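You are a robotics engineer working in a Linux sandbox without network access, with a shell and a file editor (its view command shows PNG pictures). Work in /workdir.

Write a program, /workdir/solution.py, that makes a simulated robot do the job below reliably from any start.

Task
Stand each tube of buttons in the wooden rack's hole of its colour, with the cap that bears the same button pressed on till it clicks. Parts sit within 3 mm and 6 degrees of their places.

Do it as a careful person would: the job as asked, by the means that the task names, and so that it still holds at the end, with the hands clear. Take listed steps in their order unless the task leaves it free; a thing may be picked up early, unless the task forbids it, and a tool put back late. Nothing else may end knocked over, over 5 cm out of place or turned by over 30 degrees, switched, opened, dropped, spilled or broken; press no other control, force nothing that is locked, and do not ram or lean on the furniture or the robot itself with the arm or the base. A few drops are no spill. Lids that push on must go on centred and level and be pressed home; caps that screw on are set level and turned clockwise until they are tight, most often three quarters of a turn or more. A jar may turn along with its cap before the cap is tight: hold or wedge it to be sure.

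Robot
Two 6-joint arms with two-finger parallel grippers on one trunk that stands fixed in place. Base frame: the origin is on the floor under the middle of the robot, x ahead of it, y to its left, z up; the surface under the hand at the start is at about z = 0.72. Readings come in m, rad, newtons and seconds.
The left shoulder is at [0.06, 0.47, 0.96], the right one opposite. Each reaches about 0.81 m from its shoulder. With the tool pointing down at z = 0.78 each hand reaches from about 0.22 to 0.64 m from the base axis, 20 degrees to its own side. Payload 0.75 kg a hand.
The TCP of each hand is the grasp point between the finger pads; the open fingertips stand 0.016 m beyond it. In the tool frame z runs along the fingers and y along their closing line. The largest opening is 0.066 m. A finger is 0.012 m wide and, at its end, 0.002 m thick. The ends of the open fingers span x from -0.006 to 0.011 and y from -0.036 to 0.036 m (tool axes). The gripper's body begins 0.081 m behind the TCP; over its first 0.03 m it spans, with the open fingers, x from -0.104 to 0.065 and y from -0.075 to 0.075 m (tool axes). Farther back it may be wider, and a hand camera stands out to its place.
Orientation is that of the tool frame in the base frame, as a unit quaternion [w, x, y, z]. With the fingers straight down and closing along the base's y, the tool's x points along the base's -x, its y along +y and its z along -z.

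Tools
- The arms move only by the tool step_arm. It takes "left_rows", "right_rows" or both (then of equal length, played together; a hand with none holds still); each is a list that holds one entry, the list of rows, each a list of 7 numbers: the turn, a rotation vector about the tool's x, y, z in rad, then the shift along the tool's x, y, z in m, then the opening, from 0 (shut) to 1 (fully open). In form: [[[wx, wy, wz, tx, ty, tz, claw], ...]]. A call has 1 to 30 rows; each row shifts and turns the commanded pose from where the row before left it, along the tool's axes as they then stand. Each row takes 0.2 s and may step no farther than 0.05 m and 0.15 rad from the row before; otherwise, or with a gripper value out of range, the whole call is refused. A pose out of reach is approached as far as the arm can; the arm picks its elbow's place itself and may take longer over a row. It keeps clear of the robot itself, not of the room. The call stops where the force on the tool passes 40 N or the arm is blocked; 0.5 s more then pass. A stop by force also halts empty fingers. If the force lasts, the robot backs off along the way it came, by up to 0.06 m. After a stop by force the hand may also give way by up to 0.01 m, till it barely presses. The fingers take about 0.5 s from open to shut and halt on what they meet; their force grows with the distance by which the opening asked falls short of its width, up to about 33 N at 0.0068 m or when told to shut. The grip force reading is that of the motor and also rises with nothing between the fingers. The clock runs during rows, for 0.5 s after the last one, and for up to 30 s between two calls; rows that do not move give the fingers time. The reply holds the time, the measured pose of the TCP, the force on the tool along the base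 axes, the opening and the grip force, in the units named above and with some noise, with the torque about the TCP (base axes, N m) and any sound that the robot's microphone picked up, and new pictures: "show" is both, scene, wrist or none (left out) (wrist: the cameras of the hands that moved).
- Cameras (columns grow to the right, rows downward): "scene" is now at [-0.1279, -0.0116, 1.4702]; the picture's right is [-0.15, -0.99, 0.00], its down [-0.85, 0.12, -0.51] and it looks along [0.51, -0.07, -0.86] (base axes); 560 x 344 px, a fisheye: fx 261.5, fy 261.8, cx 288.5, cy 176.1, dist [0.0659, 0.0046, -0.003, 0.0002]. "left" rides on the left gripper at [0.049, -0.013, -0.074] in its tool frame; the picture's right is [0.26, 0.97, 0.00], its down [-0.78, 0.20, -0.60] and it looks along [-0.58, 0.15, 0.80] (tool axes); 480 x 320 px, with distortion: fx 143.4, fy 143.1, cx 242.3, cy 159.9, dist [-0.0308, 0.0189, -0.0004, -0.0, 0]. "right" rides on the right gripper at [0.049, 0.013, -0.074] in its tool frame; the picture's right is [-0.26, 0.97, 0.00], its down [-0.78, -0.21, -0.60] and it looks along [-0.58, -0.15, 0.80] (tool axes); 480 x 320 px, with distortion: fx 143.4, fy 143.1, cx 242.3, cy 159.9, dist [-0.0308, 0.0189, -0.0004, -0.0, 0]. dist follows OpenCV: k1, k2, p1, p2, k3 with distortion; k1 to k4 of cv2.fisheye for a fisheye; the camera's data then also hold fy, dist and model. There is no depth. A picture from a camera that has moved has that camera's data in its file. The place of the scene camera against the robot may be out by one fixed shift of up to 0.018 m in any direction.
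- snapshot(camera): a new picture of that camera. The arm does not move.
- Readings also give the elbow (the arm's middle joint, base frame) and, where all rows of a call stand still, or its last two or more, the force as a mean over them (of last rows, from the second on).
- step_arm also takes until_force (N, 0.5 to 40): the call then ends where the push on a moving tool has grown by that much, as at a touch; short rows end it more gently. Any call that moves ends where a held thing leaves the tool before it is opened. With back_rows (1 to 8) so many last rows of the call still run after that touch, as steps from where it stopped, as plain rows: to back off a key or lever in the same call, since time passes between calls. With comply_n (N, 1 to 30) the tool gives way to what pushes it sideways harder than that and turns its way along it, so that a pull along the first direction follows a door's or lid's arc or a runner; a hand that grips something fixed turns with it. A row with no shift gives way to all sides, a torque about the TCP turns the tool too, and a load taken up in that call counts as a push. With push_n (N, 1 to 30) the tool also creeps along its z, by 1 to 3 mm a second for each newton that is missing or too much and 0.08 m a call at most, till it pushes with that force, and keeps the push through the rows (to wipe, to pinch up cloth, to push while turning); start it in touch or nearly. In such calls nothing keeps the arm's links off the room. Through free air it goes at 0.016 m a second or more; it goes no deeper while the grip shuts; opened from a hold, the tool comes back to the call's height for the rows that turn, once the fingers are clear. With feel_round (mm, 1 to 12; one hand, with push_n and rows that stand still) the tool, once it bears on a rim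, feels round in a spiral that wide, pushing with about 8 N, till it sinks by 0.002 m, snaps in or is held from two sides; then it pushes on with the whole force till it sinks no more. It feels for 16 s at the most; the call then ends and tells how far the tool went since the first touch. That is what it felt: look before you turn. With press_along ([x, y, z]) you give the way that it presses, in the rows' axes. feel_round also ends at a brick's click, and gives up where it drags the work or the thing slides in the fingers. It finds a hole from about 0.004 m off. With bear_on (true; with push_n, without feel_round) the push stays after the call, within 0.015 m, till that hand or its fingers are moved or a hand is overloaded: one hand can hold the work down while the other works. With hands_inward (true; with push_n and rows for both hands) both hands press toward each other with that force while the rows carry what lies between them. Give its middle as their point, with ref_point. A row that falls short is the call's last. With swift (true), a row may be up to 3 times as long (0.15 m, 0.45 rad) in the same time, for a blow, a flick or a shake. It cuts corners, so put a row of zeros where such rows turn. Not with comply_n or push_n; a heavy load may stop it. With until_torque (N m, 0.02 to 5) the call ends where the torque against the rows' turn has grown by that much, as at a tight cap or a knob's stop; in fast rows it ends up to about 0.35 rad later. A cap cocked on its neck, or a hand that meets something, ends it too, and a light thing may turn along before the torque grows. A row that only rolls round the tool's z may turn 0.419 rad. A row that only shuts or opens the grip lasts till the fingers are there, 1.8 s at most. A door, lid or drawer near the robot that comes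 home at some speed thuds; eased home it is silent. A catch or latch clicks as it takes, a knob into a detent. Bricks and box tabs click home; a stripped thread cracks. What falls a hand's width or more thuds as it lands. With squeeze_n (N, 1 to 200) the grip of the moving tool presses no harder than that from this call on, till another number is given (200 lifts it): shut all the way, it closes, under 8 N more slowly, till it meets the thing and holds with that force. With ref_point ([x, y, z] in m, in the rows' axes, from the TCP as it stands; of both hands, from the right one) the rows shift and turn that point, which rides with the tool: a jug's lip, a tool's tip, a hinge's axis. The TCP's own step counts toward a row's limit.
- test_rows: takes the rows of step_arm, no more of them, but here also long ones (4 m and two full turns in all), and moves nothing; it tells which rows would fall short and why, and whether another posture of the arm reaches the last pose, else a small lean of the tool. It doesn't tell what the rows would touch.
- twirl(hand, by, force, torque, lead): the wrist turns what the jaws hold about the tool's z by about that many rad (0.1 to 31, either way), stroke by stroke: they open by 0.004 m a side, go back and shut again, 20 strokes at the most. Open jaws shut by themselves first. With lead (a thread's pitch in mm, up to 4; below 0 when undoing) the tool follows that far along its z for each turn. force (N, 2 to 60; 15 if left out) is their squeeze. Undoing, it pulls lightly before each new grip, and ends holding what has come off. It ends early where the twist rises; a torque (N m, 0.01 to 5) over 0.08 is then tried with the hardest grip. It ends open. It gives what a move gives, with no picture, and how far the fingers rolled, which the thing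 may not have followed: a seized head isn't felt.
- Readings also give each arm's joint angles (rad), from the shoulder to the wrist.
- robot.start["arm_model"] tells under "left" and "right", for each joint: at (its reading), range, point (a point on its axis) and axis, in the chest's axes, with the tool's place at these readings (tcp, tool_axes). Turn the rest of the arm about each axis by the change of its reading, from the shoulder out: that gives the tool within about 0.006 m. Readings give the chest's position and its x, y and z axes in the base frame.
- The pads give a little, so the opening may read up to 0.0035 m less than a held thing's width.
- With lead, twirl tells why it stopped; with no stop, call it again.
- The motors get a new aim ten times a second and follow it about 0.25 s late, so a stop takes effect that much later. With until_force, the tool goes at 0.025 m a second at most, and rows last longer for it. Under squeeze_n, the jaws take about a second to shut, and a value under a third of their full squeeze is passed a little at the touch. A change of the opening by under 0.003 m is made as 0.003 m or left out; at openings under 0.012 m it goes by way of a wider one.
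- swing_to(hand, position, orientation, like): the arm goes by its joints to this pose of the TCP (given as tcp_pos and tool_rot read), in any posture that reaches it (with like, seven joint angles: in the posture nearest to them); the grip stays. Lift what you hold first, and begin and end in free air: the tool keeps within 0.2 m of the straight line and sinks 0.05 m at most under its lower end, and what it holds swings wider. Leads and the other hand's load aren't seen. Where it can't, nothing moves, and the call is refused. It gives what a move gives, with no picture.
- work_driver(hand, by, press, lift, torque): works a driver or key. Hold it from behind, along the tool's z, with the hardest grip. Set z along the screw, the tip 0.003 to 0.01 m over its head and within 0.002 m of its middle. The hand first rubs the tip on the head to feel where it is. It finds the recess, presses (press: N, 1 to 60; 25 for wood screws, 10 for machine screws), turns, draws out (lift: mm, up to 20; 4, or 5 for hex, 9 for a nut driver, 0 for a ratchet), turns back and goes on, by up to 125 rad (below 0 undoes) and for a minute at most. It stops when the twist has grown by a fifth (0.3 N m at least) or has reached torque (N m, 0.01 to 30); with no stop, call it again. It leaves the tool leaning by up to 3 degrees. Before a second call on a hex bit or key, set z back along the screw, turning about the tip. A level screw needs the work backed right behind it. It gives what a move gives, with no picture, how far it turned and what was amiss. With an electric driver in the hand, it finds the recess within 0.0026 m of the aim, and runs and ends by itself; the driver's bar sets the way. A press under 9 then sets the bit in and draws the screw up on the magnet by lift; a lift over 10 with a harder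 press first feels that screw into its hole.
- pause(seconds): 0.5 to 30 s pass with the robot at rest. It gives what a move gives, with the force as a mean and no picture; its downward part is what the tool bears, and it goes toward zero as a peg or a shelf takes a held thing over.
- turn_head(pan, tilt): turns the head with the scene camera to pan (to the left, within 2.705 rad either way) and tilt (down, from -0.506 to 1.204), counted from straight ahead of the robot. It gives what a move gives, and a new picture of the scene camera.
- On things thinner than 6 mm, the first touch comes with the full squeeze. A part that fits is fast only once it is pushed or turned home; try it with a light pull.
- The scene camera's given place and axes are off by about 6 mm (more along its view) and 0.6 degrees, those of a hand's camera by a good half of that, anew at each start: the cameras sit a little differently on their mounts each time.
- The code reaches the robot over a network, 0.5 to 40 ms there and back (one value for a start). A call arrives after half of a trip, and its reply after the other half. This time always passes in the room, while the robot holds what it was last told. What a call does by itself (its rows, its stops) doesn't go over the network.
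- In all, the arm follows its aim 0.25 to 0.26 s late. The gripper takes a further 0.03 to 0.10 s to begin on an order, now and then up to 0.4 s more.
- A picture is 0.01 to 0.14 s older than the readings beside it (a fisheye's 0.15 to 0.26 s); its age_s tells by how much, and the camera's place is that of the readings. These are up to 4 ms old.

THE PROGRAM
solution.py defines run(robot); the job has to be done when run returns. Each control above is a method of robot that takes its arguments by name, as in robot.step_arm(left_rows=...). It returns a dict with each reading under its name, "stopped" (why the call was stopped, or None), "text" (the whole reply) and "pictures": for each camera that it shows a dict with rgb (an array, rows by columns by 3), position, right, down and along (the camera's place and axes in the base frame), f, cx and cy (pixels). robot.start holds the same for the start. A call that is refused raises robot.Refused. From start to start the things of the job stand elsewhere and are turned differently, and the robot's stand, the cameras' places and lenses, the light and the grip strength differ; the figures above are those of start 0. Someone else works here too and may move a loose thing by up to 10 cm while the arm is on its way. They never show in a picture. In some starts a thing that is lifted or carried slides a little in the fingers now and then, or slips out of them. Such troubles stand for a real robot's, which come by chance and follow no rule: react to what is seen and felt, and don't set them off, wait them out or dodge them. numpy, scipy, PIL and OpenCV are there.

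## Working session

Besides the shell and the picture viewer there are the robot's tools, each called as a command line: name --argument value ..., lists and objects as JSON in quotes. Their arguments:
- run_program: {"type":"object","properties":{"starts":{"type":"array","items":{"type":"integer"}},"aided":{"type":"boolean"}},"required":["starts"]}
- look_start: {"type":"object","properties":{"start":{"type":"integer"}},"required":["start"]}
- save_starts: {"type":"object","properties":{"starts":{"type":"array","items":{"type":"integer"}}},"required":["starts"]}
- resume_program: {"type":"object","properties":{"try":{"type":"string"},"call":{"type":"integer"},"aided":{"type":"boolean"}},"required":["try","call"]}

Start 0 reads:
time_s: 0.0
left_tcp_pos: [0.3822, 0.1702, 0.986]
left_tool_rot: [-0.004, 0.0, 1.0, 0.004]
left_ft_force: [-0.4, -1.1, -0.3]
left_torque: [-0.06, -0.03, -0.01]
left_finger_gap: 0.066
left_grip_force: 0.0
left_joint angles: [0.749, 0.3, 0.0, 1.414, 0.0, 1.44, 0.749]
left_elbow: [0.167, 0.3712, 1.229]
right_tcp_pos: [0.3252, -0.1398, 1.0042]
right_tool_rot: [-0.003, 0.0, 1.0, -0.005]
right_ft_force: [0.5, 0.4, 0.3]
right_torque: [-0.03, 0.0, -0.02]
right_finger_gap: 0.066
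right_grip_force: 0.1
right_joint angles: [0.895, 0.236, 0.0, 1.449, -0.002, 1.47, 0.894]
right_elbow: [0.14, -0.37, 1.238]
chest position: [-0.0, -0.0001, 0.9601]
chest axes: [[1.0, -0.0002, 0.0], [0.0002, 1.0, 0.0], [0.0, 0.0, 1.0]]
head pan, tilt: [-0.147, 1.03]
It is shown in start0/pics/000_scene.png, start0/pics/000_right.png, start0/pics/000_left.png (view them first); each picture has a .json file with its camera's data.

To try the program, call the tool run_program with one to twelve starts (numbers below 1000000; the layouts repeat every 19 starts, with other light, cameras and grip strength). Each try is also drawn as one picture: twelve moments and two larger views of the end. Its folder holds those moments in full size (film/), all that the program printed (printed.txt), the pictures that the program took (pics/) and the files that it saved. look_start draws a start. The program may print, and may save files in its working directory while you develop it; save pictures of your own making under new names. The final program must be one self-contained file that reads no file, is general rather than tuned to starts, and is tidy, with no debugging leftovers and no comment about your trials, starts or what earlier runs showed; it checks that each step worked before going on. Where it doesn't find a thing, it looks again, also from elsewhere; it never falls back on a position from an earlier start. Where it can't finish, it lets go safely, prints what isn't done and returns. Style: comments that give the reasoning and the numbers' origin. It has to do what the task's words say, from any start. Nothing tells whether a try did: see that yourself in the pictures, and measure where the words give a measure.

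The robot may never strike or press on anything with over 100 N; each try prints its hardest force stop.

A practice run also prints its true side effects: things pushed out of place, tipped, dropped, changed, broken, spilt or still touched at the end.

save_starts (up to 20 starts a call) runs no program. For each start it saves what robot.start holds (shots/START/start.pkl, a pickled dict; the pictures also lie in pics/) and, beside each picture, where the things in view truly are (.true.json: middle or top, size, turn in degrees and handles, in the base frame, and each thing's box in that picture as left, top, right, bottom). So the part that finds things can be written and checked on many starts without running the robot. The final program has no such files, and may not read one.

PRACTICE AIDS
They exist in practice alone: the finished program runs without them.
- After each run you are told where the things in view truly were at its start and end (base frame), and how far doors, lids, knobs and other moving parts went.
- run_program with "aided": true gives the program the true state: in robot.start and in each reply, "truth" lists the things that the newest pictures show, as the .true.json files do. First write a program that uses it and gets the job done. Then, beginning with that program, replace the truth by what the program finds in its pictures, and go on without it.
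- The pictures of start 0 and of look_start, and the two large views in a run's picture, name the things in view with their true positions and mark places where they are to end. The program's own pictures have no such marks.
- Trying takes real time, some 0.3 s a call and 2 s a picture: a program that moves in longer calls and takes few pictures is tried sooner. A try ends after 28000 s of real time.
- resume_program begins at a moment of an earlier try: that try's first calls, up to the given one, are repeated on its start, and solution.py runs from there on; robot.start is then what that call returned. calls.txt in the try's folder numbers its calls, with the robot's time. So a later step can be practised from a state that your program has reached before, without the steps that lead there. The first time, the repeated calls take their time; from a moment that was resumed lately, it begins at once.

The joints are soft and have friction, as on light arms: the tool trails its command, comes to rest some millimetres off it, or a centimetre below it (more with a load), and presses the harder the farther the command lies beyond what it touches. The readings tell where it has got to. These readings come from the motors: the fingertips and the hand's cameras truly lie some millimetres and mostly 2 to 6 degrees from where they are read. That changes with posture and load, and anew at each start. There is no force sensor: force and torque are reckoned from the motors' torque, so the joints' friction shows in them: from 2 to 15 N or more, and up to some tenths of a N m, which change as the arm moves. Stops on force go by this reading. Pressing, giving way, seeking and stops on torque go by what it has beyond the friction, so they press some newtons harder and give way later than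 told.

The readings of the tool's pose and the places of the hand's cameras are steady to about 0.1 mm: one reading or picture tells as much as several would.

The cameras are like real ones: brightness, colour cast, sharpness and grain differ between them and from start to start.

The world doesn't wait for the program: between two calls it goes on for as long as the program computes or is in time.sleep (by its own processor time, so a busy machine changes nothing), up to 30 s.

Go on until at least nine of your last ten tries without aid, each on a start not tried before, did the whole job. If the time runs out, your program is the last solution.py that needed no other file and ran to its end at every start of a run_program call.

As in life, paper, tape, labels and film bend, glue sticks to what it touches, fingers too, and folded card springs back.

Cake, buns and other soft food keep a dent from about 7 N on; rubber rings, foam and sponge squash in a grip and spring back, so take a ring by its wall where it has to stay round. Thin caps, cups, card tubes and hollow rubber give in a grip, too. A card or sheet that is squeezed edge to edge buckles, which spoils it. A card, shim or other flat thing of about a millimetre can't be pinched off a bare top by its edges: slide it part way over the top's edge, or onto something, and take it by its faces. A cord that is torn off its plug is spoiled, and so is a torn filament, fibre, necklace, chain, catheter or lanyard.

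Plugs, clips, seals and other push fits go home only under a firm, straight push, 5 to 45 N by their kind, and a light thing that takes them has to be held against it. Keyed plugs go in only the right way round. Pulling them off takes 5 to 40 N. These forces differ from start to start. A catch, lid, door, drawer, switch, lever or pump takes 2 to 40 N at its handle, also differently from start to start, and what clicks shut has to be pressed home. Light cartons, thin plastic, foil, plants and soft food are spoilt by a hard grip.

```bash
cd /workdir; ls -laR . | head -50; cat start0/pics/*.json; nproc; free -g; python3 -c "import cv2, scipy, numpy; print(cv2.__version__, scipy.__version__, numpy.__version__)"; pip list 2>/dev/null
```

```text
.:
total 16
drwxr-xr-x  4 agent agent 4096 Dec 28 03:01 .
drwxr-xr-x 22 root  root  4096 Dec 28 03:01 ..
drwxr-xr-x  2 agent agent 4096 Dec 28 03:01 pics
drwxr-xr-x  3 agent agent 4096 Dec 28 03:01 start0

./pics:
total 8
drwxr-xr-x 2 agent agent 4096 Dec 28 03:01 .
drwxr-xr-x 4 agent agent 4096 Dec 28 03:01 ..

./start0:
total 12
drwxr-xr-x 3 agent agent 4096 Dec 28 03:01 .
drwxr-xr-x 4 agent agent 4096 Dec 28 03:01 ..
drwxr-xr-x 2 agent agent 4096 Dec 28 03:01 pics

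./start0/pics:
total 772
drwxr-xr-x 2 agent agent   4096 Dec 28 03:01 .
drwxr-xr-x 3 agent agent   4096 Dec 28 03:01 ..
-rw-r--r-- 1 agent agent    275 Jan  1  1970 000_left.json
-rw-r--r-- 1 agent agent 250483 Jan  1  1970 000_left.png
-rw-r--r-- 1 agent agent    276 Jan  1  1970 000_right.json
-rw-r--r-- 1 agent agent 202888 Jan  1  1970 000_right.png
-rw-r--r-- 1 agent agent    275 Jan  1  1970 000_scene.json
-rw-r--r-- 1 agent agent 307941 Jan  1  1970 000_scene.png
{"position": [0.3343, 0.1566, 1.0604], "right": [-0.2553, 0.9668, 0.0111], "down": [0.7811, 0.1994, 0.5917], "along": [0.5698, 0.1598, -0.8061], "f": 143.4, "cx": 242.3, "cy": 159.9, "fy": 143.1, "dist": [-0.0308, 0.0189, -0.0004, -0.0, 0], "model": "radial", "age_s": 0.026}{"position": [0.2771, -0.1263, 1.0776], "right": [0.2547, 0.967, -0.0107], "down": [0.7792, -0.1987, 0.5944], "along": [0.5726, -0.1598, -0.804], "f": 143.4, "cx": 242.3, "cy": 159.9, "fy": 143.1, "dist": [-0.0308, 0.0189, -0.0004, -0.0, 0], "model": "radial", "age_s": 0.031}{"position": [-0.1279, -0.0116, 1.4702], "right": [-0.1456, -0.9893, 0.0], "down": [-0.8484, 0.1249, -0.5145], "along": [0.509, -0.0749, -0.8575], "f": 261.5, "cx": 288.5, "cy": 176.1, "fy": 261.8, "dist": [0.0659, 0.0046, -0.003, 0.0002], "model": "fisheye", "age_s": 0.227}2
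               total        used        free      shared  buff/cache   available
Mem:               3           0           3           0           0           3
Swap:              0           0           0
4.12.0 1.16.1 2.3.5
```

View /workdir/start0/pics/000_scene.png

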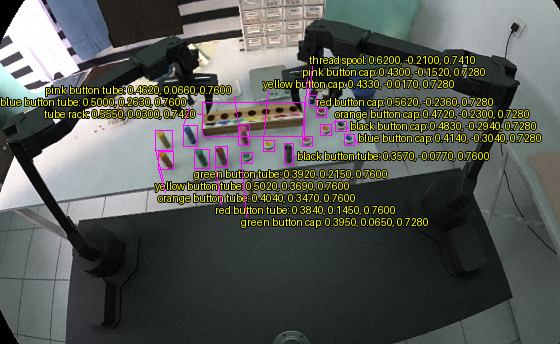

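View /workdir/start0/pics/000_right.png

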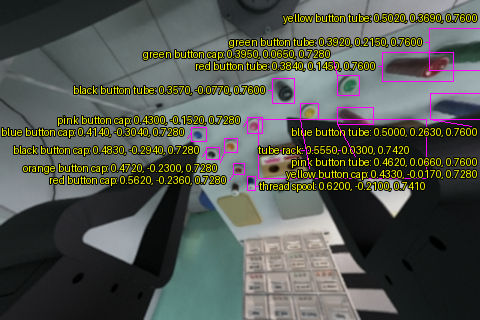

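View /workdir/start0/pics/000_left.png

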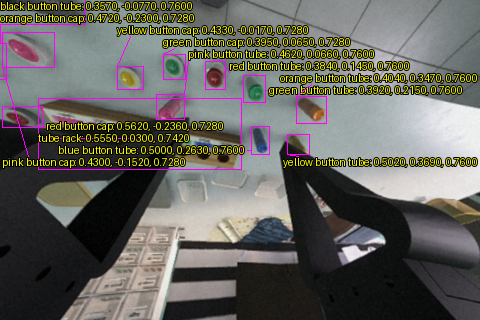

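save_starts --starts '[0,1,2,3,4,5,6,7,8,9,10,11,12,13,14,15,16,17,18]'

```text
shots/0: start.pkl, pics/000_scene.true.json, pics/000_right.true.json, pics/000_left.true.json
shots/1: start.pkl, pics/000_scene.true.json, pics/000_right.true.json, pics/000_left.true.json
shots/2: start.pkl, pics/000_scene.true.json, pics/000_right.true.json, pics/000_left.true.json
shots/3: start.pkl, pics/000_scene.true.json, pics/000_right.true.json, pics/000_left.true.json
shots/4: start.pkl, pics/000_scene.true.json, pics/000_right.true.json, pics/000_left.true.json
shots/5: start.pkl, pics/000_scene.true.json, pics/000_right.true.json, pics/000_left.true.json
shots/6: start.pkl, pics/000_scene.true.json, pics/000_right.true.json, pics/000_left.true.json
shots/7: start.pkl, pics/000_scene.true.json, pics/000_right.true.json, pics/000_left.true.json
shots/8: start.pkl, pics/000_scene.true.json, pics/000_right.true.json, pics/000_left.true.json
shots/9: start.pkl, pics/000_scene.true.json, pics/000_right.true.json, pics/000_left.true.json
shots/10: start.pkl, pics/000_scene.true.json, pics/000_right.true.json, pics/000_left.true.json
shots/11: start.pkl, pics/000_scene.true.json, pics/000_right.true.json, pics/000_left.true.json
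shots/12: start.pkl, pics/000_scene.true.json, pics/000_right.true.json, pics/000_left.true.json
shots/13: start.pkl, pics/000_scene.true.json, pics/000_right.true.json, pics/000_left.true.json
shots/14: start.pkl, pics/000_scene.true.json, pics/000_right.true.json, pics/000_left.true.json
shots/15: start.pkl, pics/000_scene.true.json, pics/000_right.true.json, pics/000_left.true.json
shots/16: start.pkl, pics/000_scene.true.json, pics/000_right.true.json, pics/000_left.true.json
shots/17: start.pkl, pics/000_scene.true.json, pics/000_right.true.json, pics/000_left.true.json
shots/18: start.pkl, pics/000_scene.true.json, pics/000_right.true.json, pics/000_left.true.json
```

look_start --start 1

```text
time_s: 0.0
left_tcp_pos: [0.3477, 0.0691, 1.0197]
left_tool_rot: [-0.003, 0.0, 1.0, 0.005]
left_ft_force: [0.0, 0.4, -0.1]
left_torque: [0.0, 0.0, -0.02]
left_finger_gap: 0.0659
left_grip_force: 0.1
left_joint angles: [0.949, 0.504, 0.0, 0.979, 0.0, 1.67, 0.948]
left_elbow: [0.175, 0.3098, 1.1939]
right_tcp_pos: [0.4591, -0.3452, 1.0123]
right_tool_rot: [-0.004, -0.001, 1.0, -0.003]
right_ft_force: [0.3, 0.2, 0.1]
right_torque: [0.02, -0.01, -0.02]
right_finger_gap: 0.0659
right_grip_force: 0.0
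right_joint angles: [0.304, 0.213, 0.0, 1.454, -0.002, 1.485, 0.302]
right_elbow: [0.176, -0.434, 1.2411]
chest position: [0.0001, -0.0002, 0.9599]
chest axes: [[1.0, -0.0002, 0.0], [0.0002, 1.0, 0.0], [0.0, 0.0, 1.0]]
head pan, tilt: [-0.344, 0.627]
pictures: runs/002_start1/pics/000_scene.png, runs/002_start1/pics/000_right.png, runs/002_start1/pics/000_left.png
```

```bash
cd /workdir; ls shots/0 shots/0/pics; cat shots/0/pics/000_scene.true.json; echo; python3 -c "
import pickle
d=pickle.load(open('shots/0/start.pkl','rb'))
for k,v in d.items():
    if k=='pictures':
        for c,p in v.items():
            print(c,{a:(b if a!='rgb' else b.shape) for a,b in p.items()})
    else: print(k,':',v)
"
```

```text
shots/0:
pics
start.pkl

shots/0/pics:
000_left.json
000_left.png
000_left.true.json
000_right.json
000_right.png
000_right.true.json
000_scene.json
000_scene.png
000_scene.true.json
{"time_s": 0.0, "things": [{"name": "tube rack", "centre": [0.555, 0.03, 0.742], "size": [0.38, 0.084, 0.044], "yaw": -92.0, "tilt": 0, "foot_top_z": [0.72, 0.764], "box": [202, 102, 304, 136]}, {"name": "black button tube", "centre": [0.357, -0.077, 0.76], "size": [0.03, 0.03, 0.08], "yaw": -72.0, "tilt": 0, "foot_top_z": [0.72, 0.8], "box": [284, 143, 293, 164]}, {"name": "blue button tube", "centre": [0.5, 0.263, 0.76], "size": [0.03, 0.03, 0.08], "yaw": -12.0, "tilt": 0, "foot_top_z": [0.72, 0.8], "box": [183, 125, 197, 146]}, {"name": "green button tube", "centre": [0.392, 0.215, 0.76], "size": [0.03, 0.03, 0.08], "yaw": 117.0, "tilt": 0, "foot_top_z": [0.72, 0.8], "box": [194, 149, 209, 168]}, {"name": "yellow button tube", "centre": [0.502, 0.369, 0.76], "size": [0.03, 0.03, 0.08], "yaw": 13.0, "tilt": 0, "foot_top_z": [0.72, 0.8], "box": [155, 130, 172, 150]}, {"name": "orange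 button tube", "centre": [0.404, 0.347, 0.76], "size": [0.03, 0.03, 0.08], "yaw": 119.0, "tilt": 0, "foot_top_z": [0.72, 0.8], "box": [158, 151, 173, 169]}, {"name": "red button tube", "centre": [0.384, 0.145, 0.76], "size": [0.03, 0.03, 0.08], "yaw": -68.0, "tilt": 0, "foot_top_z": [0.72, 0.8], "box": [215, 146, 227, 167]}, {"name": "pink button tube", "centre": [0.462, 0.066, 0.76], "size": [0.03, 0.03, 0.08], "yaw": -122.0, "tilt": 0, "foot_top_z": [0.72, 0.8], "box": [238, 124, 249, 145]}, {"name": "black button cap", "centre": [0.483, -0.294, 0.728], "size": [0.037, 0.037, 0.016], "yaw": -72.0, "tilt": 0, "foot_top_z": [0.72, 0.736], "box": [335, 121, 346, 131]}, {"name": "blue button cap", "centre": [0.414, -0.304, 0.728], "size": [0.037, 0.037, 0.016], "yaw": 63.0, "tilt": 0, "foot_top_z": [0.72, 0.736], "box": [344, 134, 354, 145]}, {"name": "green button cap", "centre": [0.395, 0.065, 0.728], "size": [0.037, 0.037, 0.016], "yaw": -45.0, "tilt": 0, "foot_top_z": [0.72, 0.736], "box": [241, 152, 252, 163]}, {"name": "yellow button cap", "centre": [0.433, -0.017, 0.728], "size": [0.037, 0.037, 0.016], "yaw": 105.0, "tilt": 0, "foot_top_z": [0.72, 0.736], "box": [263, 140, 274, 151]}, {"name": "orange button cap", "centre": [0.472, -0.23, 0.728], "size": [0.037, 0.037, 0.016], "yaw": -162.0, "tilt": 0, "foot_top_z": [0.72, 0.736], "box": [320, 124, 331, 135]}, {"name": "red button cap", "centre": [0.562, -0.236, 0.728], "size": [0.037, 0.037, 0.016], "yaw": 6.0, "tilt": 0, "foot_top_z": [0.72, 0.736], "box": [316, 108, 326, 117]}, {"name": "pink button cap", "centre": [0.43, -0.152, 0.728], "size": [0.037, 0.037, 0.016], "yaw": 45.0, "tilt": 0, "foot_top_z": [0.72, 0.736], "box": [302, 136, 312, 146]}, {"name": "thread spool", "centre": [0.62, -0.21, 0.741], "size":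 [0.028, 0.028, 0.043], "yaw": -90.0, "tilt": 0, "foot_top_z": [0.72, 0.763], "box": [309, 95, 316, 106]}]}
stopped : None
text : time_s: 0.0
left_tcp_pos: [0.3822, 0.1702, 0.986]
left_tool_rot: [-0.004, 0.0, 1.0, 0.004]
left_ft_force: [-0.4, -1.1, -0.3]
left_torque: [-0.06, -0.03, -0.01]
left_finger_gap: 0.066
left_grip_force: 0.0
left_joint angles: [0.749, 0.3, 0.0, 1.414, 0.0, 1.44, 0.749]
left_elbow: [0.167, 0.3712, 1.229]
right_tcp_pos: [0.3252, -0.1398, 1.0042]
right_tool_rot: [-0.003, 0.0, 1.0, -0.005]
right_ft_force: [0.5, 0.4, 0.3]
right_torque: [-0.03, 0.0, -0.02]
right_finger_gap: 0.066
right_grip_force: 0.1
right_joint angles: [0.895, 0.236, 0.0, 1.449, -0.002, 1.47, 0.894]
right_elbow: [0.14, -0.37, 1.238]
chest position: [-0.0, -0.0001, 0.9601]
chest axes: [[1.0, -0.0002, 0.0], [0.0002, 1.0, 0.0], [0.0, 0.0, 1.0]]
head pan, tilt: [-0.147, 1.03]
time_s : 0.0
left_tcp_pos : [0.3822, 0.1702, 0.986]
left_tool_rot : [-0.004, 0.0, 1.0, 0.004]
left_ft_force : [-0.4, -1.1, -0.3]
left_torque : [-0.06, -0.03, -0.01]
left_finger_gap : 0.066
left_grip_force : 0.0
left_joint angles : [0.749, 0.3, 0.0, 1.414, 0.0, 1.44, 0.749]
left_elbow : [0.167, 0.3712, 1.229]
right_tcp_pos : [0.3252, -0.1398, 1.0042]
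right_tool_rot : [-0.003, 0.0, 1.0, -0.005]
right_ft_force : [0.5, 0.4, 0.3]
right_torque : [-0.03, 0.0, -0.02]
right_finger_gap : 0.066
right_grip_force : 0.1
right_joint angles : [0.895, 0.236, 0.0, 1.449, -0.002, 1.47, 0.894]
right_elbow : [0.14, -0.37, 1.238]
chest position : [-0.0, -0.0001, 0.9601]
chest axes : [[1.0, -0.0002, 0.0], [0.0002, 1.0, 0.0], [0.0, 0.0, 1.0]]
head pan, tilt : [-0.147, 1.03]
scene {'position': array([-0.1279, -0.0116,  1.4702]), 'right': array([-0.1456, -0.9893,  0.    ]), 'down': array([-0.8484,  0.1249, -0.5145]), 'along': array([ 0.509 , -0.0749, -0.8575]), 'f': 261.5, 'cx': 288.5, 'cy': 176.1, 'fy': 261.8, 'dist': array([ 0.0659,  0.0046, -0.003 ,  0.0002]), 'model': 'fisheye', 'age_s': 0.227, 'rgb': (344, 560, 3)}
right {'position': array([ 0.2771, -0.1263,  1.0776]), 'right': array([ 0.2547,  0.967 , -0.0107]), 'down': array([ 0.7792, -0.1987,  0.5944]), 'along': array([ 0.5726, -0.1598, -0.804 ]), 'f': 143.4, 'cx': 242.3, 'cy': 159.9, 'fy': 143.1, 'dist': array([-0.0308,  0.0189, -0.0004, -0.    ,  0.    ]), 'model': 'radial', 'age_s': 0.031, 'rgb': (320, 480, 3)}
left {'position': array([0.3343, 0.1566, 1.0604]), 'right': array([-0.2553,  0.9668,  0.0111]), 'down': array([0.7811, 0.1994, 0.5917]), 'along': array([ 0.5698,  0.1598, -0.8061]), 'f': 143.4, 'cx': 242.3, 'cy': 159.9, 'fy': 143.1, 'dist': array([-0.0308,  0.0189, -0.0004, -0.    ,  0.    ]), 'model': 'radial', 'age_s': 0.026, 'rgb': (320, 480, 3)}
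arm_model : {'left': {'at': [0.74962, 0.30055, 0.0, 1.41459, 0.00035, 1.4399, 0.74805], 'range': [[-3.05433, 3.05433], [-1.81514, 1.22173], [0.0, 0.0], [0.03491, 3.10669], [-3.05433, 3.05433], [-1.8326, 2.19911], [-3.05433, 3.05433]], 'point': [[0.06, 0.47, -0.0481], [0.06, 0.47, 0.0], [0.06, 0.47, 0.0], [0.1666, 0.3707, 0.2689], [0.3115, 0.2359, 0.2402], [0.384, 0.1685, 0.2258], [0.3829, 0.1694, 0.121]], 'axis': [[0.0, 0.0, -1.0], [0.6813, 0.732, 0.0], [0.0, 0.0, 0.0], [0.6813, 0.732, 0.0], [-0.7244, 0.6742, 0.1438], [0.6813, 0.732, -0.0004], [0.01, -0.0088, 0.9999]], 'slides': [False, False, False, False, False, False, False], 'tcp': [0.382, 0.1702, 0.026], 'tool_axes': [[-1.0, 0.0006, 0.0092], [0.0007, 1.0, 0.0088], [-0.0092, 0.0088, -0.9999]]}, 'right': {'at': [0.89518, 0.2351, 0.0, 1.44897, -0.00105, 1.46922, 0.89326], 'range': [[-3.05433, 3.05433], [-1.81514, 1.22173], [0.0, 0.0], [0.03491, 3.10669], [-3.05433, 3.05433], [-1.8326, 2.19911], [-3.05433, 3.05433]], 'point': [[0.06, -0.47, -0.048], [0.06, -0.47, 0.0], [0.06, -0.47, 0.0], [0.1399, -0.3703, 0.2779], [0.2642, -0.2152, 0.2552], [0.3264, -0.1377, 0.2439], [0.3257, -0.1387, 0.1392]], 'axis': [[0.0, 0.0, 1.0], [-0.7803, 0.6254, 0.0], [0.0, 0.0, 0.0], [-0.7803, 0.6254, 0.0], [0.6214, 0.7753, -0.1132], [-0.7803, 0.6254, -0.0011], [-0.0066, -0.0099, -0.9999]], 'slides': [False, False, False, False, False, False, False], 'tcp': [0.3251, -0.1397, 0.0442], 'tool_axes': [[-1.0, -0.0011, 0.0058], [-0.0011, 1.0, -0.0099], [-0.0058, -0.0099, -0.9999]]}}
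```

View /workdir/runs/002_start1/pics/000_scene.png

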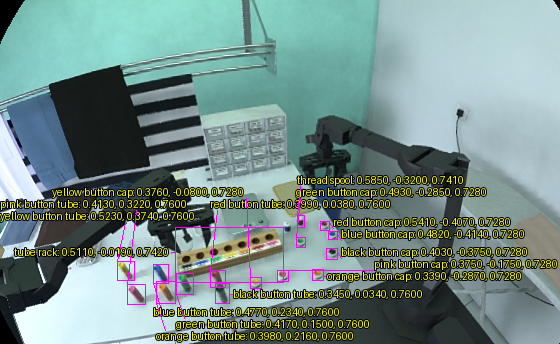

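```bash
cd /workdir; mkdir -p view; python3 -c "
import pickle, cv2, json, numpy as np
for s in range(19):
    d=pickle.load(open(f'shots/{s}/start.pkl','rb'))
    th={}
    for c in ['scene','left','right']:
        for t in json.load(open(f'shots/{s}/pics/000_{c}.true.json'))['things']:
            th[t['name']]=t
    print('---',s,d['head pan, tilt'],d['left_tcp_pos'],d['right_tcp_pos'], d['pictures']['scene']['position'],d['chest position'])
    for n,t in th.items():
        print('  ',n,t['centre'],t['size'] if ('rack' in n or 'button' not in n or 'black' in n) else '',t['yaw'] if 'rack' in n else '',t['tilt'] or '')
" > view/layouts.txt; head -120 view/layouts.txt
python3 -c "
import pickle, cv2
d=pickle.load(open('shots/0/start.pkl','rb'))
im=d['pictures']['scene']['rgb'][80:190,140:370,::-1]
cv2.imwrite('view/a.png',cv2.resize(im,None,fx=6,fy=6,interpolation=cv2.INTER_CUBIC))
im=d['pictures']['left']['rgb'][:,:,::-1]
cv2.imwrite('view/b.png',cv2.resize(im,None,fx=3,fy=3,interpolation=cv2.INTER_CUBIC))
"
```

```text
--- 0 [-0.147, 1.03] [0.3822, 0.1702, 0.986] [0.3252, -0.1398, 1.0042] [-0.1279 -0.0116  1.4702] [-0.0, -0.0001, 0.9601]
   tube rack [0.555, 0.03, 0.742] [0.38, 0.084, 0.044] -92.0 
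   black button tube [0.357, -0.077, 0.76] [0.03, 0.03, 0.08]  
   blue button tube [0.5, 0.263, 0.76]   
   green button tube [0.392, 0.215, 0.76]   
   yellow button tube [0.502, 0.369, 0.76]   
   orange button tube [0.404, 0.347, 0.76]   
   red button tube [0.384, 0.145, 0.76]   
   pink button tube [0.462, 0.066, 0.76]   
   black button cap [0.483, -0.294, 0.728] [0.037, 0.037, 0.016]  
   blue button cap [0.414, -0.304, 0.728]   
   green button cap [0.395, 0.065, 0.728]   
   yellow button cap [0.433, -0.017, 0.728]   
   orange button cap [0.472, -0.23, 0.728]   
   red button cap [0.562, -0.236, 0.728]   
   pink button cap [0.43, -0.152, 0.728]   
   thread spool [0.62, -0.21, 0.741] [0.028, 0.028, 0.043]  
--- 1 [-0.344, 0.627] [0.3477, 0.0691, 1.0197] [0.4591, -0.3452, 1.0123] [-0.1064 -0.0361  1.5086] [0.0001, -0.0002, 0.9599]
   tube rack [0.511, -0.019, 0.742] [0.38, 0.084, 0.044] -88.0 
   black button tube [0.345, 0.034, 0.76] [0.03, 0.03, 0.08]  
   blue button tube [0.477, 0.234, 0.76]   
   green button tube [0.417, 0.15, 0.76]   
   yellow button tube [0.523, 0.374, 0.76]   
   orange button tube [0.398, 0.216, 0.76]   
   red button tube [0.399, 0.038, 0.76]   
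   pink button tube [0.413, 0.322, 0.76]   
   black button cap [0.403, -0.375, 0.728] [0.037, 0.037, 0.016]  
   blue button cap [0.482, -0.414, 0.728]   
   green button cap [0.493, -0.285, 0.728]   
   yellow button cap [0.376, -0.08, 0.728]   
   orange button cap [0.339, -0.287, 0.728]   
   red button cap [0.541, -0.407, 0.728]   
   pink button cap [0.375, -0.175, 0.728]   
   thread spool [0.585, -0.32, 0.741] [0.028, 0.028, 0.043]  
--- 2 [0.367, 1.201] [0.372, 0.2713, 1.0777] [0.2817, -0.068, 1.0757] [-0.1468  0.0232  1.4579] [-0.0, 0.0001, 0.9599]
   tube rack [0.445, 0.02, 0.742] [0.38, 0.084, 0.044] -90.0 
   black button tube [0.267, 0.17, 0.76] [0.03, 0.03, 0.08]  
   blue button tube [0.342, -0.046, 0.76]   
   green button tube [0.466, 0.446, 0.76]   
   yellow button tube [0.527, 0.118, 0.76]   
   orange button tube [0.412, 0.263, 0.76]   
   red button tube [0.347, 0.297, 0.76]   
   pink button tube [0.346, 0.229, 0.76]   
   black button cap [0.347, 0.026, 0.728] [0.037, 0.037, 0.016]  
   blue button cap [0.243, -0.061, 0.728]   
   green button cap [0.431, -0.231, 0.728]   
   yellow button cap [0.368, -0.241, 0.728]   
   orange button cap [0.525, -0.332, 0.728]   
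   red button cap [0.358, -0.325, 0.728]   
   pink button cap [0.311, -0.16, 0.728]   
   sorting tub [0.585, 0.37, 0.74] [0.08, 0.11, 0.04]  
--- 3 [-0.314, 0.731] [0.3908, 0.1484, 0.9694] [0.3953, -0.276, 1.0713] [-0.1105 -0.0314  1.4976] [-0.0002, -0.0001, 0.9599]
   tube rack [0.56, -0.078, 0.742] [0.38, 0.084, 0.044] -94.0 
   black button tube [0.463, 0.099, 0.76] [0.03, 0.03, 0.08]  
   blue button tube [0.41, 0.064, 0.76]   
   green button tube [0.445, 0.006, 0.76]   
   yellow button tube [0.471, 0.308, 0.76]   
   orange button tube [0.588, 0.161, 0.76]   
   red button tube [0.407, 0.167, 0.76]   
   pink button tube [0.464, 0.227, 0.76]   
   black button cap [0.43, -0.397, 0.728] [0.037, 0.037, 0.016]  
   blue button cap [0.378, -0.039, 0.728]   
   green button cap [0.539, -0.391, 0.728]   
   yellow button cap [0.401, -0.192, 0.728]   
   orange button cap [0.462, -0.329, 0.728]   
   red button cap [0.493, -0.467, 0.728]   
   pink button cap [0.431, -0.253, 0.728]   
   sorting tub lid [0.685, 0.125, 0.723] [0.086, 0.116, 0.007]  180
--- 4 [0.353, 0.927] [0.3401, 0.0971, 1.0358] [0.3888, -0.2727, 0.9828] [-0.1241  0.0306  1.479 ] [-0.0, 0.0001, 0.96]
   tube rack [0.506, -0.015, 0.742] [0.38, 0.084, 0.044] -93.0 
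   black button tube [0.55, 0.279, 0.76] [0.03, 0.03, 0.08]  
   blue button tube [0.48, 0.327, 0.76]   
   green button tube [0.32, 0.013, 0.76]   
   yellow button tube [0.334, 0.295, 0.76]   
   orange button tube [0.394, -0.084, 0.76]   
   red button tube [0.482, 0.264, 0.76]   
   pink button tube [0.467, 0.397, 0.76]   
   black button cap [0.427, -0.347, 0.728] [0.037, 0.037, 0.016]  
   blue button cap [0.466, -0.416, 0.728]   
   green button cap [0.345, -0.404, 0.728]   
   yellow button cap [0.352, 0.116, 0.728]   
   orange button cap [0.432, -0.265, 0.728]   
   red button cap [0.37, -0.179, 0.728]   
   pink button cap [0.329, -0.258, 0.728]   
   thread spool [0.57, -0.26, 0.741] [0.028, 0.028, 0.043]  
--- 5 [0.049, 0.916] [0.2816, 0.071, 1.0634] [0.4043, -0.288, 1.0098] [-0.118   0.0043  1.4798] [0.0, 0.0, 0.9599]
   tube rack [0.538, 0.017, 0.742] [0.38, 0.084, 0.044] -89.0 
   black button tube [0.45, 0.294, 0.76] [0.03, 0.03, 0.08]  
   blue button tube [0.38, 0.387, 0.76]   
   green button tube [0.363, -0.13, 0.76]   
   yellow button tube [0.428, 0.152, 0.76]   
   orange button tube [0.466, 0.351, 0.76]   
   red button tube [0.364, -0.075, 0.76]   
   pink button tube [0.557, 0.387, 0.76]   
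   black button cap [0.381, -0.294, 0.728] [0.037, 0.037, 0.016]  
   blue button cap [0.419, 0.007, 0.728]   
   green button cap [0.606, -0.336, 0.728]   
   yellow button cap [0.429, -0.069, 0.728]   
   orange button cap [0.469, -0.342, 0.728]   
   red button cap [0.531, -0.222, 0.728]   
   pink button cap [0.467, -0.25, 0.728]   
   thread spool [0.62, -0.21, 0.741] [0.028, 0.028, 0.043]  
--- 6 [0.316, 1.201] [0.3986, 0.3374, 1.0137] [0.2892, -0.0088, 0.9468] [-0.1457  0.0201  1.4579] [0.0, -0.0001, 0.96]
   tube rack [0.395, 0.12, 0.742] [0.38, 0.084, 0.044] -90.0 
   black button tube [0.314, 0.213, 0.76] [0.03, 0.03, 0.08]  
   blue button tube [0.324, 0.411, 0.76]   
   green button tube [0.302, 0.518, 0.76]   
   yellow button tube [0.389, 0.572, 0.76]   
   orange button tube [0.259, 0.103, 0.76]   
   red button tube [0.282, 0.281, 0.76]   
   pink button tube [0.479, 0.216, 0.76]   
   black button cap [0.417, -0.245, 0.728] [0.037, 0.037, 0.016]  
   blue button cap [0.296, -0.098, 0.728]   
   green button cap [0.41, -0.137, 0.728]   
   yellow button cap [0.223, 0.22, 0.728]   
   orange button cap [0.264, -0.196, 0.728]   
   red button cap [0.333, -0.285, 0.728]   
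   pink button cap [0.273, 0.015, 0.728]   
   thread spool [0.47, -0.11, 0.741] [0.028, 0.028, 0.043]  
--- 7 [0.002, 1.201] [0.3399, 0.1011, 1.0338] [0.3604, -0.2109, 1.0224] [-1.4240e-01  1.0000e-04  1.4579e+00] [-0.0001, 0.0, 0.9601]Traceback (most recent call last):
  File "<string>", line 11, in <module>
    print('  ',n,t['centre'],t['size'] if ('rack' in n or 'button' not in n or 'black' in n) else '',t['yaw'] if 'rack' in n else '',t['tilt'] or '')
                                                                                                                                     ~^^^^^^^^
KeyError: 'tilt'
```

View /workdir/view/a.png

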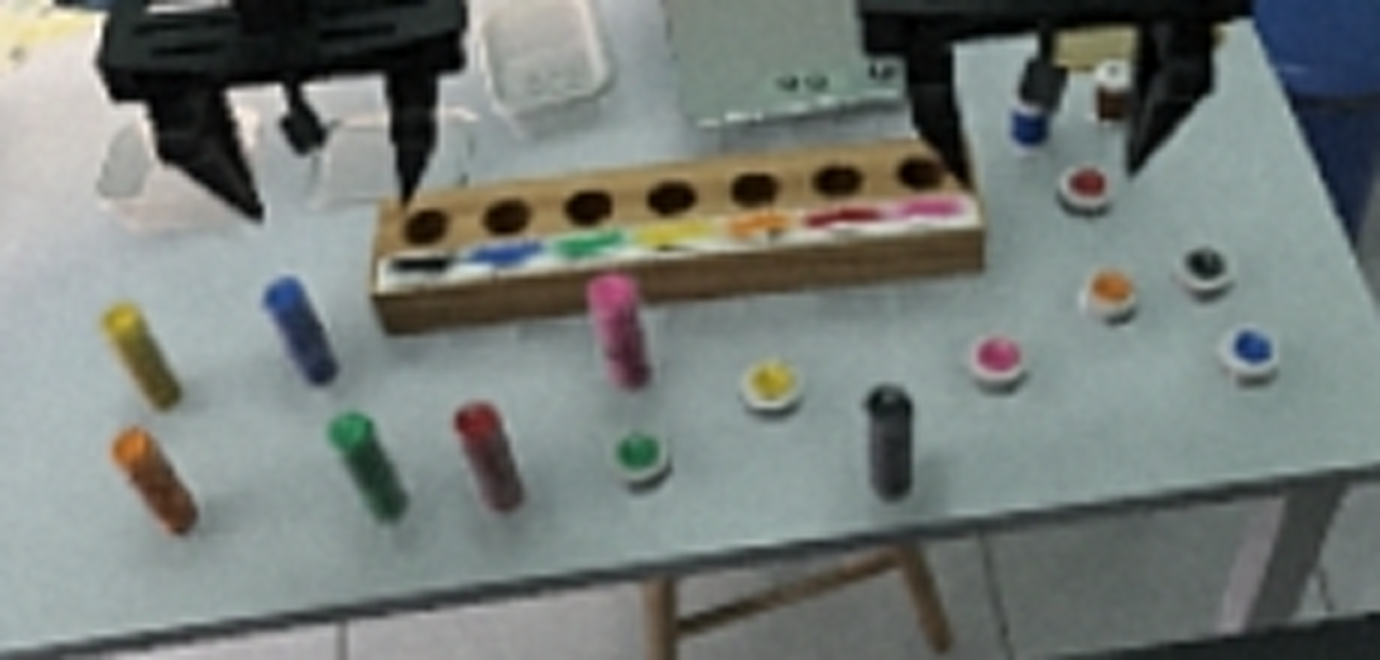

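View /workdir/view/b.png

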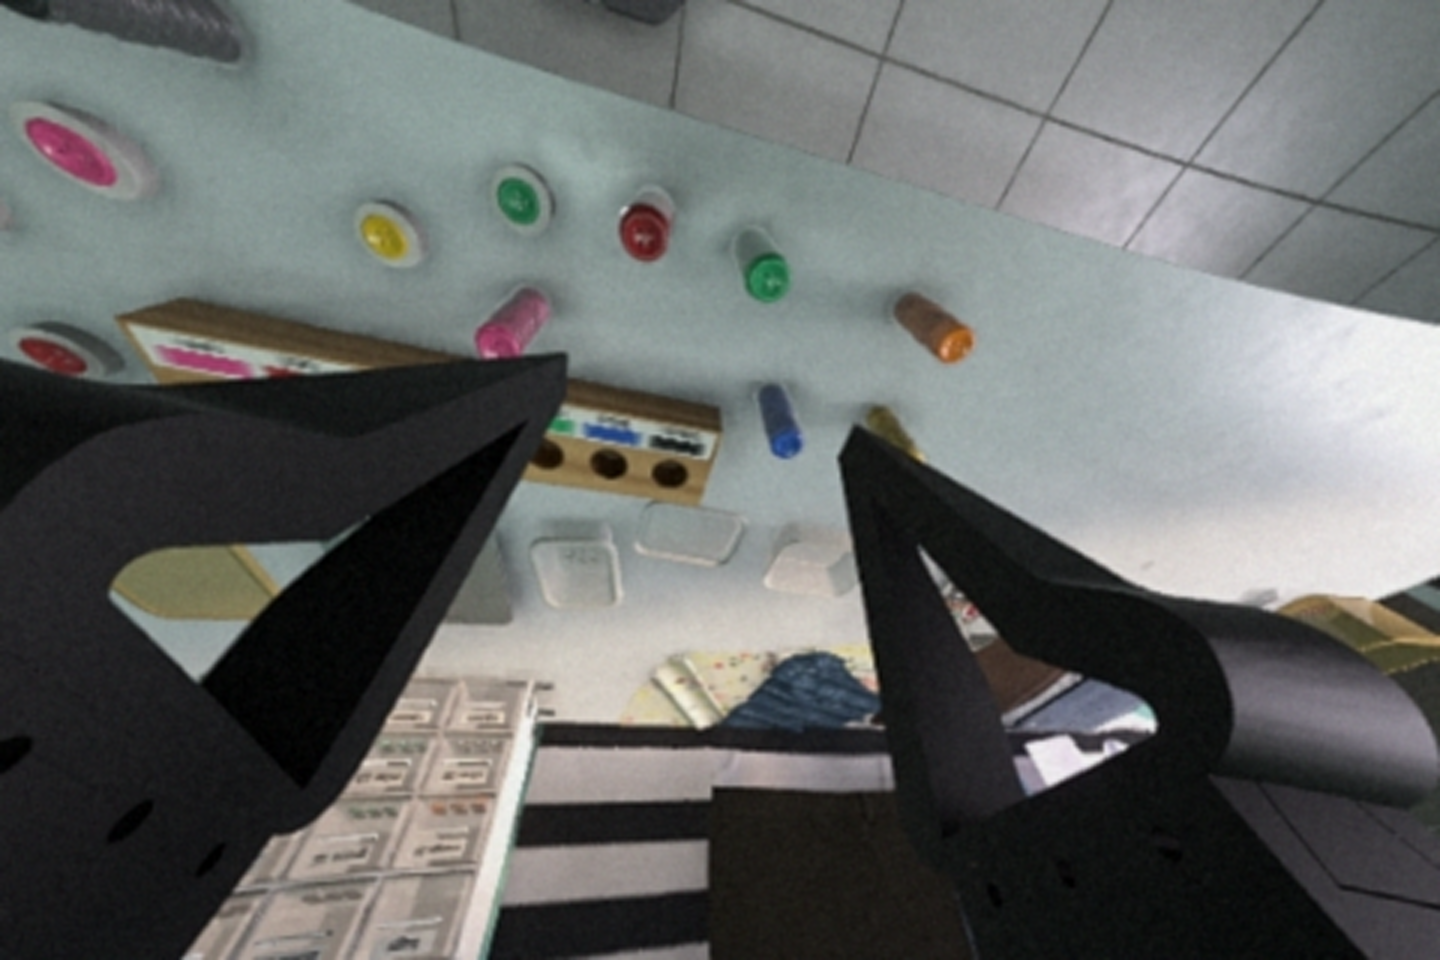

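```bash
cd /workdir; python3 -c "
import pickle, cv2, json, numpy as np
for s in range(19):
    d=pickle.load(open(f'shots/{s}/start.pkl','rb'))
    th={}
    for c in ['scene','left','right']:
        for t in json.load(open(f'shots/{s}/pics/000_{c}.true.json'))['things']:
            th[t['name']]=t
    r=th['tube rack']
    tb=np.array([t['centre'] for n,t in th.items() if 'button tube' in n])
    cp=np.array([t['centre'] for n,t in th.items() if 'button cap' in n])
    al=np.vstack([tb,cp])[:,:2]
    D=np.linalg.norm(al[:,None]-al[None],axis=2)+np.eye(len(al))
    print(s,'rack',r['centre'],r['yaw'],r['size'],len(tb),len(cp),'tubes x %.2f..%.2f y %.2f..%.2f'%(tb[:,0].min(),tb[:,0].max(),tb[:,1].min(),tb[:,1].max()),'caps x %.2f..%.2f y %.2f..%.2f'%(cp[:,0].min(),cp[:,0].max(),cp[:,1].min(),cp[:,1].max()),'mind %.3f'%D.min(), set((tuple(t['size']),t.get('tilt')) for n,t in th.items() if 'button' in n))
    print('    ',[(n,t.get('centre',t)) for n,t in th.items() if 'button tube' not in n and 'button cap' not in n and 'rack' not in n])
ims=[]
for s in range(19):
    d=pickle.load(open(f'shots/{s}/start.pkl','rb'))
    ims.append(d['pictures']['scene']['rgb'][:,:,::-1].copy())
    cv2.putText(ims[-1],str(s),(10,30),0,1,(0,0,255),2)
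ims.append(ims[0]*0)
cv2.imwrite('view/a.png',np.vstack([np.hstack(ims[i*3:i*3+3]) for i in range(3)]))
cv2.imwrite('view/b.png',np.vstack([np.hstack(ims[9+i*3:9+i*3+3]) for i in range(3)]))
"
```

```text
0 rack [0.555, 0.03, 0.742] -92.0 [0.38, 0.084, 0.044] 7 7 tubes x 0.36..0.50 y -0.08..0.37 caps x 0.40..0.56 y -0.30..0.07 mind 0.065 {((0.037, 0.037, 0.016), 0), ((0.03, 0.03, 0.08), 0)}
     [('thread spool', [0.62, -0.21, 0.741])]
1 rack [0.511, -0.019, 0.742] -88.0 [0.38, 0.084, 0.044] 7 7 tubes x 0.34..0.52 y 0.03..0.37 caps x 0.34..0.54 y -0.41..-0.08 mind 0.054 {((0.037, 0.037, 0.016), 0), ((0.03, 0.03, 0.08), 0)}
     [('thread spool', [0.585, -0.32, 0.741])]
2 rack [0.445, 0.02, 0.742] -90.0 [0.38, 0.084, 0.044] 7 7 tubes x 0.27..0.53 y -0.05..0.45 caps x 0.24..0.53 y -0.33..0.03 mind 0.064 {((0.037, 0.037, 0.016), 0), ((0.03, 0.03, 0.08), 0)}
     [('sorting tub', [0.585, 0.37, 0.74])]
3 rack [0.56, -0.078, 0.742] -94.0 [0.38, 0.084, 0.044] 7 7 tubes x 0.41..0.59 y 0.01..0.31 caps x 0.38..0.54 y -0.47..-0.04 mind 0.064 {((0.037, 0.037, 0.016), 0), ((0.03, 0.03, 0.08), 0)}
     [('sorting tub lid', [0.685, 0.125, 0.723])]
4 rack [0.506, -0.015, 0.742] -93.0 [0.38, 0.084, 0.044] 7 7 tubes x 0.32..0.55 y -0.08..0.40 caps x 0.33..0.47 y -0.42..0.12 mind 0.063 {((0.037, 0.037, 0.016), 0), ((0.03, 0.03, 0.08), 0)}
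     [('thread spool', [0.57, -0.26, 0.741])]
5 rack [0.538, 0.017, 0.742] -89.0 [0.38, 0.084, 0.044] 7 7 tubes x 0.36..0.56 y -0.13..0.39 caps x 0.38..0.61 y -0.34..0.01 mind 0.055 {((0.037, 0.037, 0.016), 0), ((0.03, 0.03, 0.08), 0)}
     [('thread spool', [0.62, -0.21, 0.741])]
6 rack [0.395, 0.12, 0.742] -90.0 [0.38, 0.084, 0.044] 7 7 tubes x 0.26..0.48 y 0.10..0.57 caps x 0.22..0.42 y -0.28..0.22 mind 0.075 {((0.037, 0.037, 0.016), 0), ((0.03, 0.03, 0.08), 0)}
     [('thread spool', [0.47, -0.11, 0.741])]
7 rack [0.508, -0.026, 0.742] -91.0 [0.38, 0.084, 0.044] 7 7 tubes x 0.31..0.49 y -0.06..0.34 caps x 0.34..0.55 y -0.40..0.17 mind 0.064 {((0.037, 0.037, 0.016), 0), ((0.03, 0.03, 0.08), 0)}
     [('thread spool', [0.57, -0.26, 0.741])]
8 rack [0.553, 0.063, 0.742] -91.0 [0.38, 0.084, 0.044] 7 7 tubes x 0.38..0.48 y 0.01..0.37 caps x 0.42..0.56 y -0.34..-0.09 mind 0.064 {((0.037, 0.037, 0.016), 0), ((0.03, 0.03, 0.08), 0)}
     [('thread spool', [0.62, -0.21, 0.741])]
9 rack [0.445, 0.12, 0.742] -90.0 [0.38, 0.084, 0.044] 7 7 tubes x 0.26..0.53 y 0.10..0.55 caps x 0.28..0.46 y -0.26..0.34 mind 0.075 {((0.037, 0.037, 0.016), 0), ((0.03, 0.03, 0.08), 0)}
     [('sorting tub lid', [0.585, 0.325, 0.723])]Traceback (most recent call last):
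  File "<string>", line 14, in <module>
    print(s,'rack',r['centre'],r['yaw'],r['size'],len(tb),len(cp),'tubes x %.2f..%.2f y %.2f..%.2f'%(tb[:,0].min(),tb[:,0].max(),tb[:,1].min(),tb[:,1].max()),'caps x %.2f..%.2f y %.2f..%.2f'%(cp[:,0].min(),cp[:,0].max(),cp[:,1].min(),cp[:,1].max()),'mind %.3f'%D.min(), set((tuple(t['size']),t.get('tilt')) for n,t in th.items() if 'button' in n))
                                                                                                                                                                                                                                                                              ~~~^^^^^^^^^^^^^^^^^^^^^^^^^^^^^^^^^^^^^^^^^^^^^^^^^^^^^^^^^^^^^^^^^^^^^^^^^
  File "<string>", line 14, in <genexpr>
    print(s,'rack',r['centre'],r['yaw'],r['size'],len(tb),len(cp),'tubes x %.2f..%.2f y %.2f..%.2f'%(tb[:,0].min(),tb[:,0].max(),tb[:,1].min(),tb[:,1].max()),'caps x %.2f..%.2f y %.2f..%.2f'%(cp[:,0].min(),cp[:,0].max(),cp[:,1].min(),cp[:,1].max()),'mind %.3f'%D.min(), set((tuple(t['size']),t.get('tilt')) for n,t in th.items() if 'button' in n))
                                                                                                                                                                                                                                                                                         ~^^^^^^^^
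KeyError: 'size'
```

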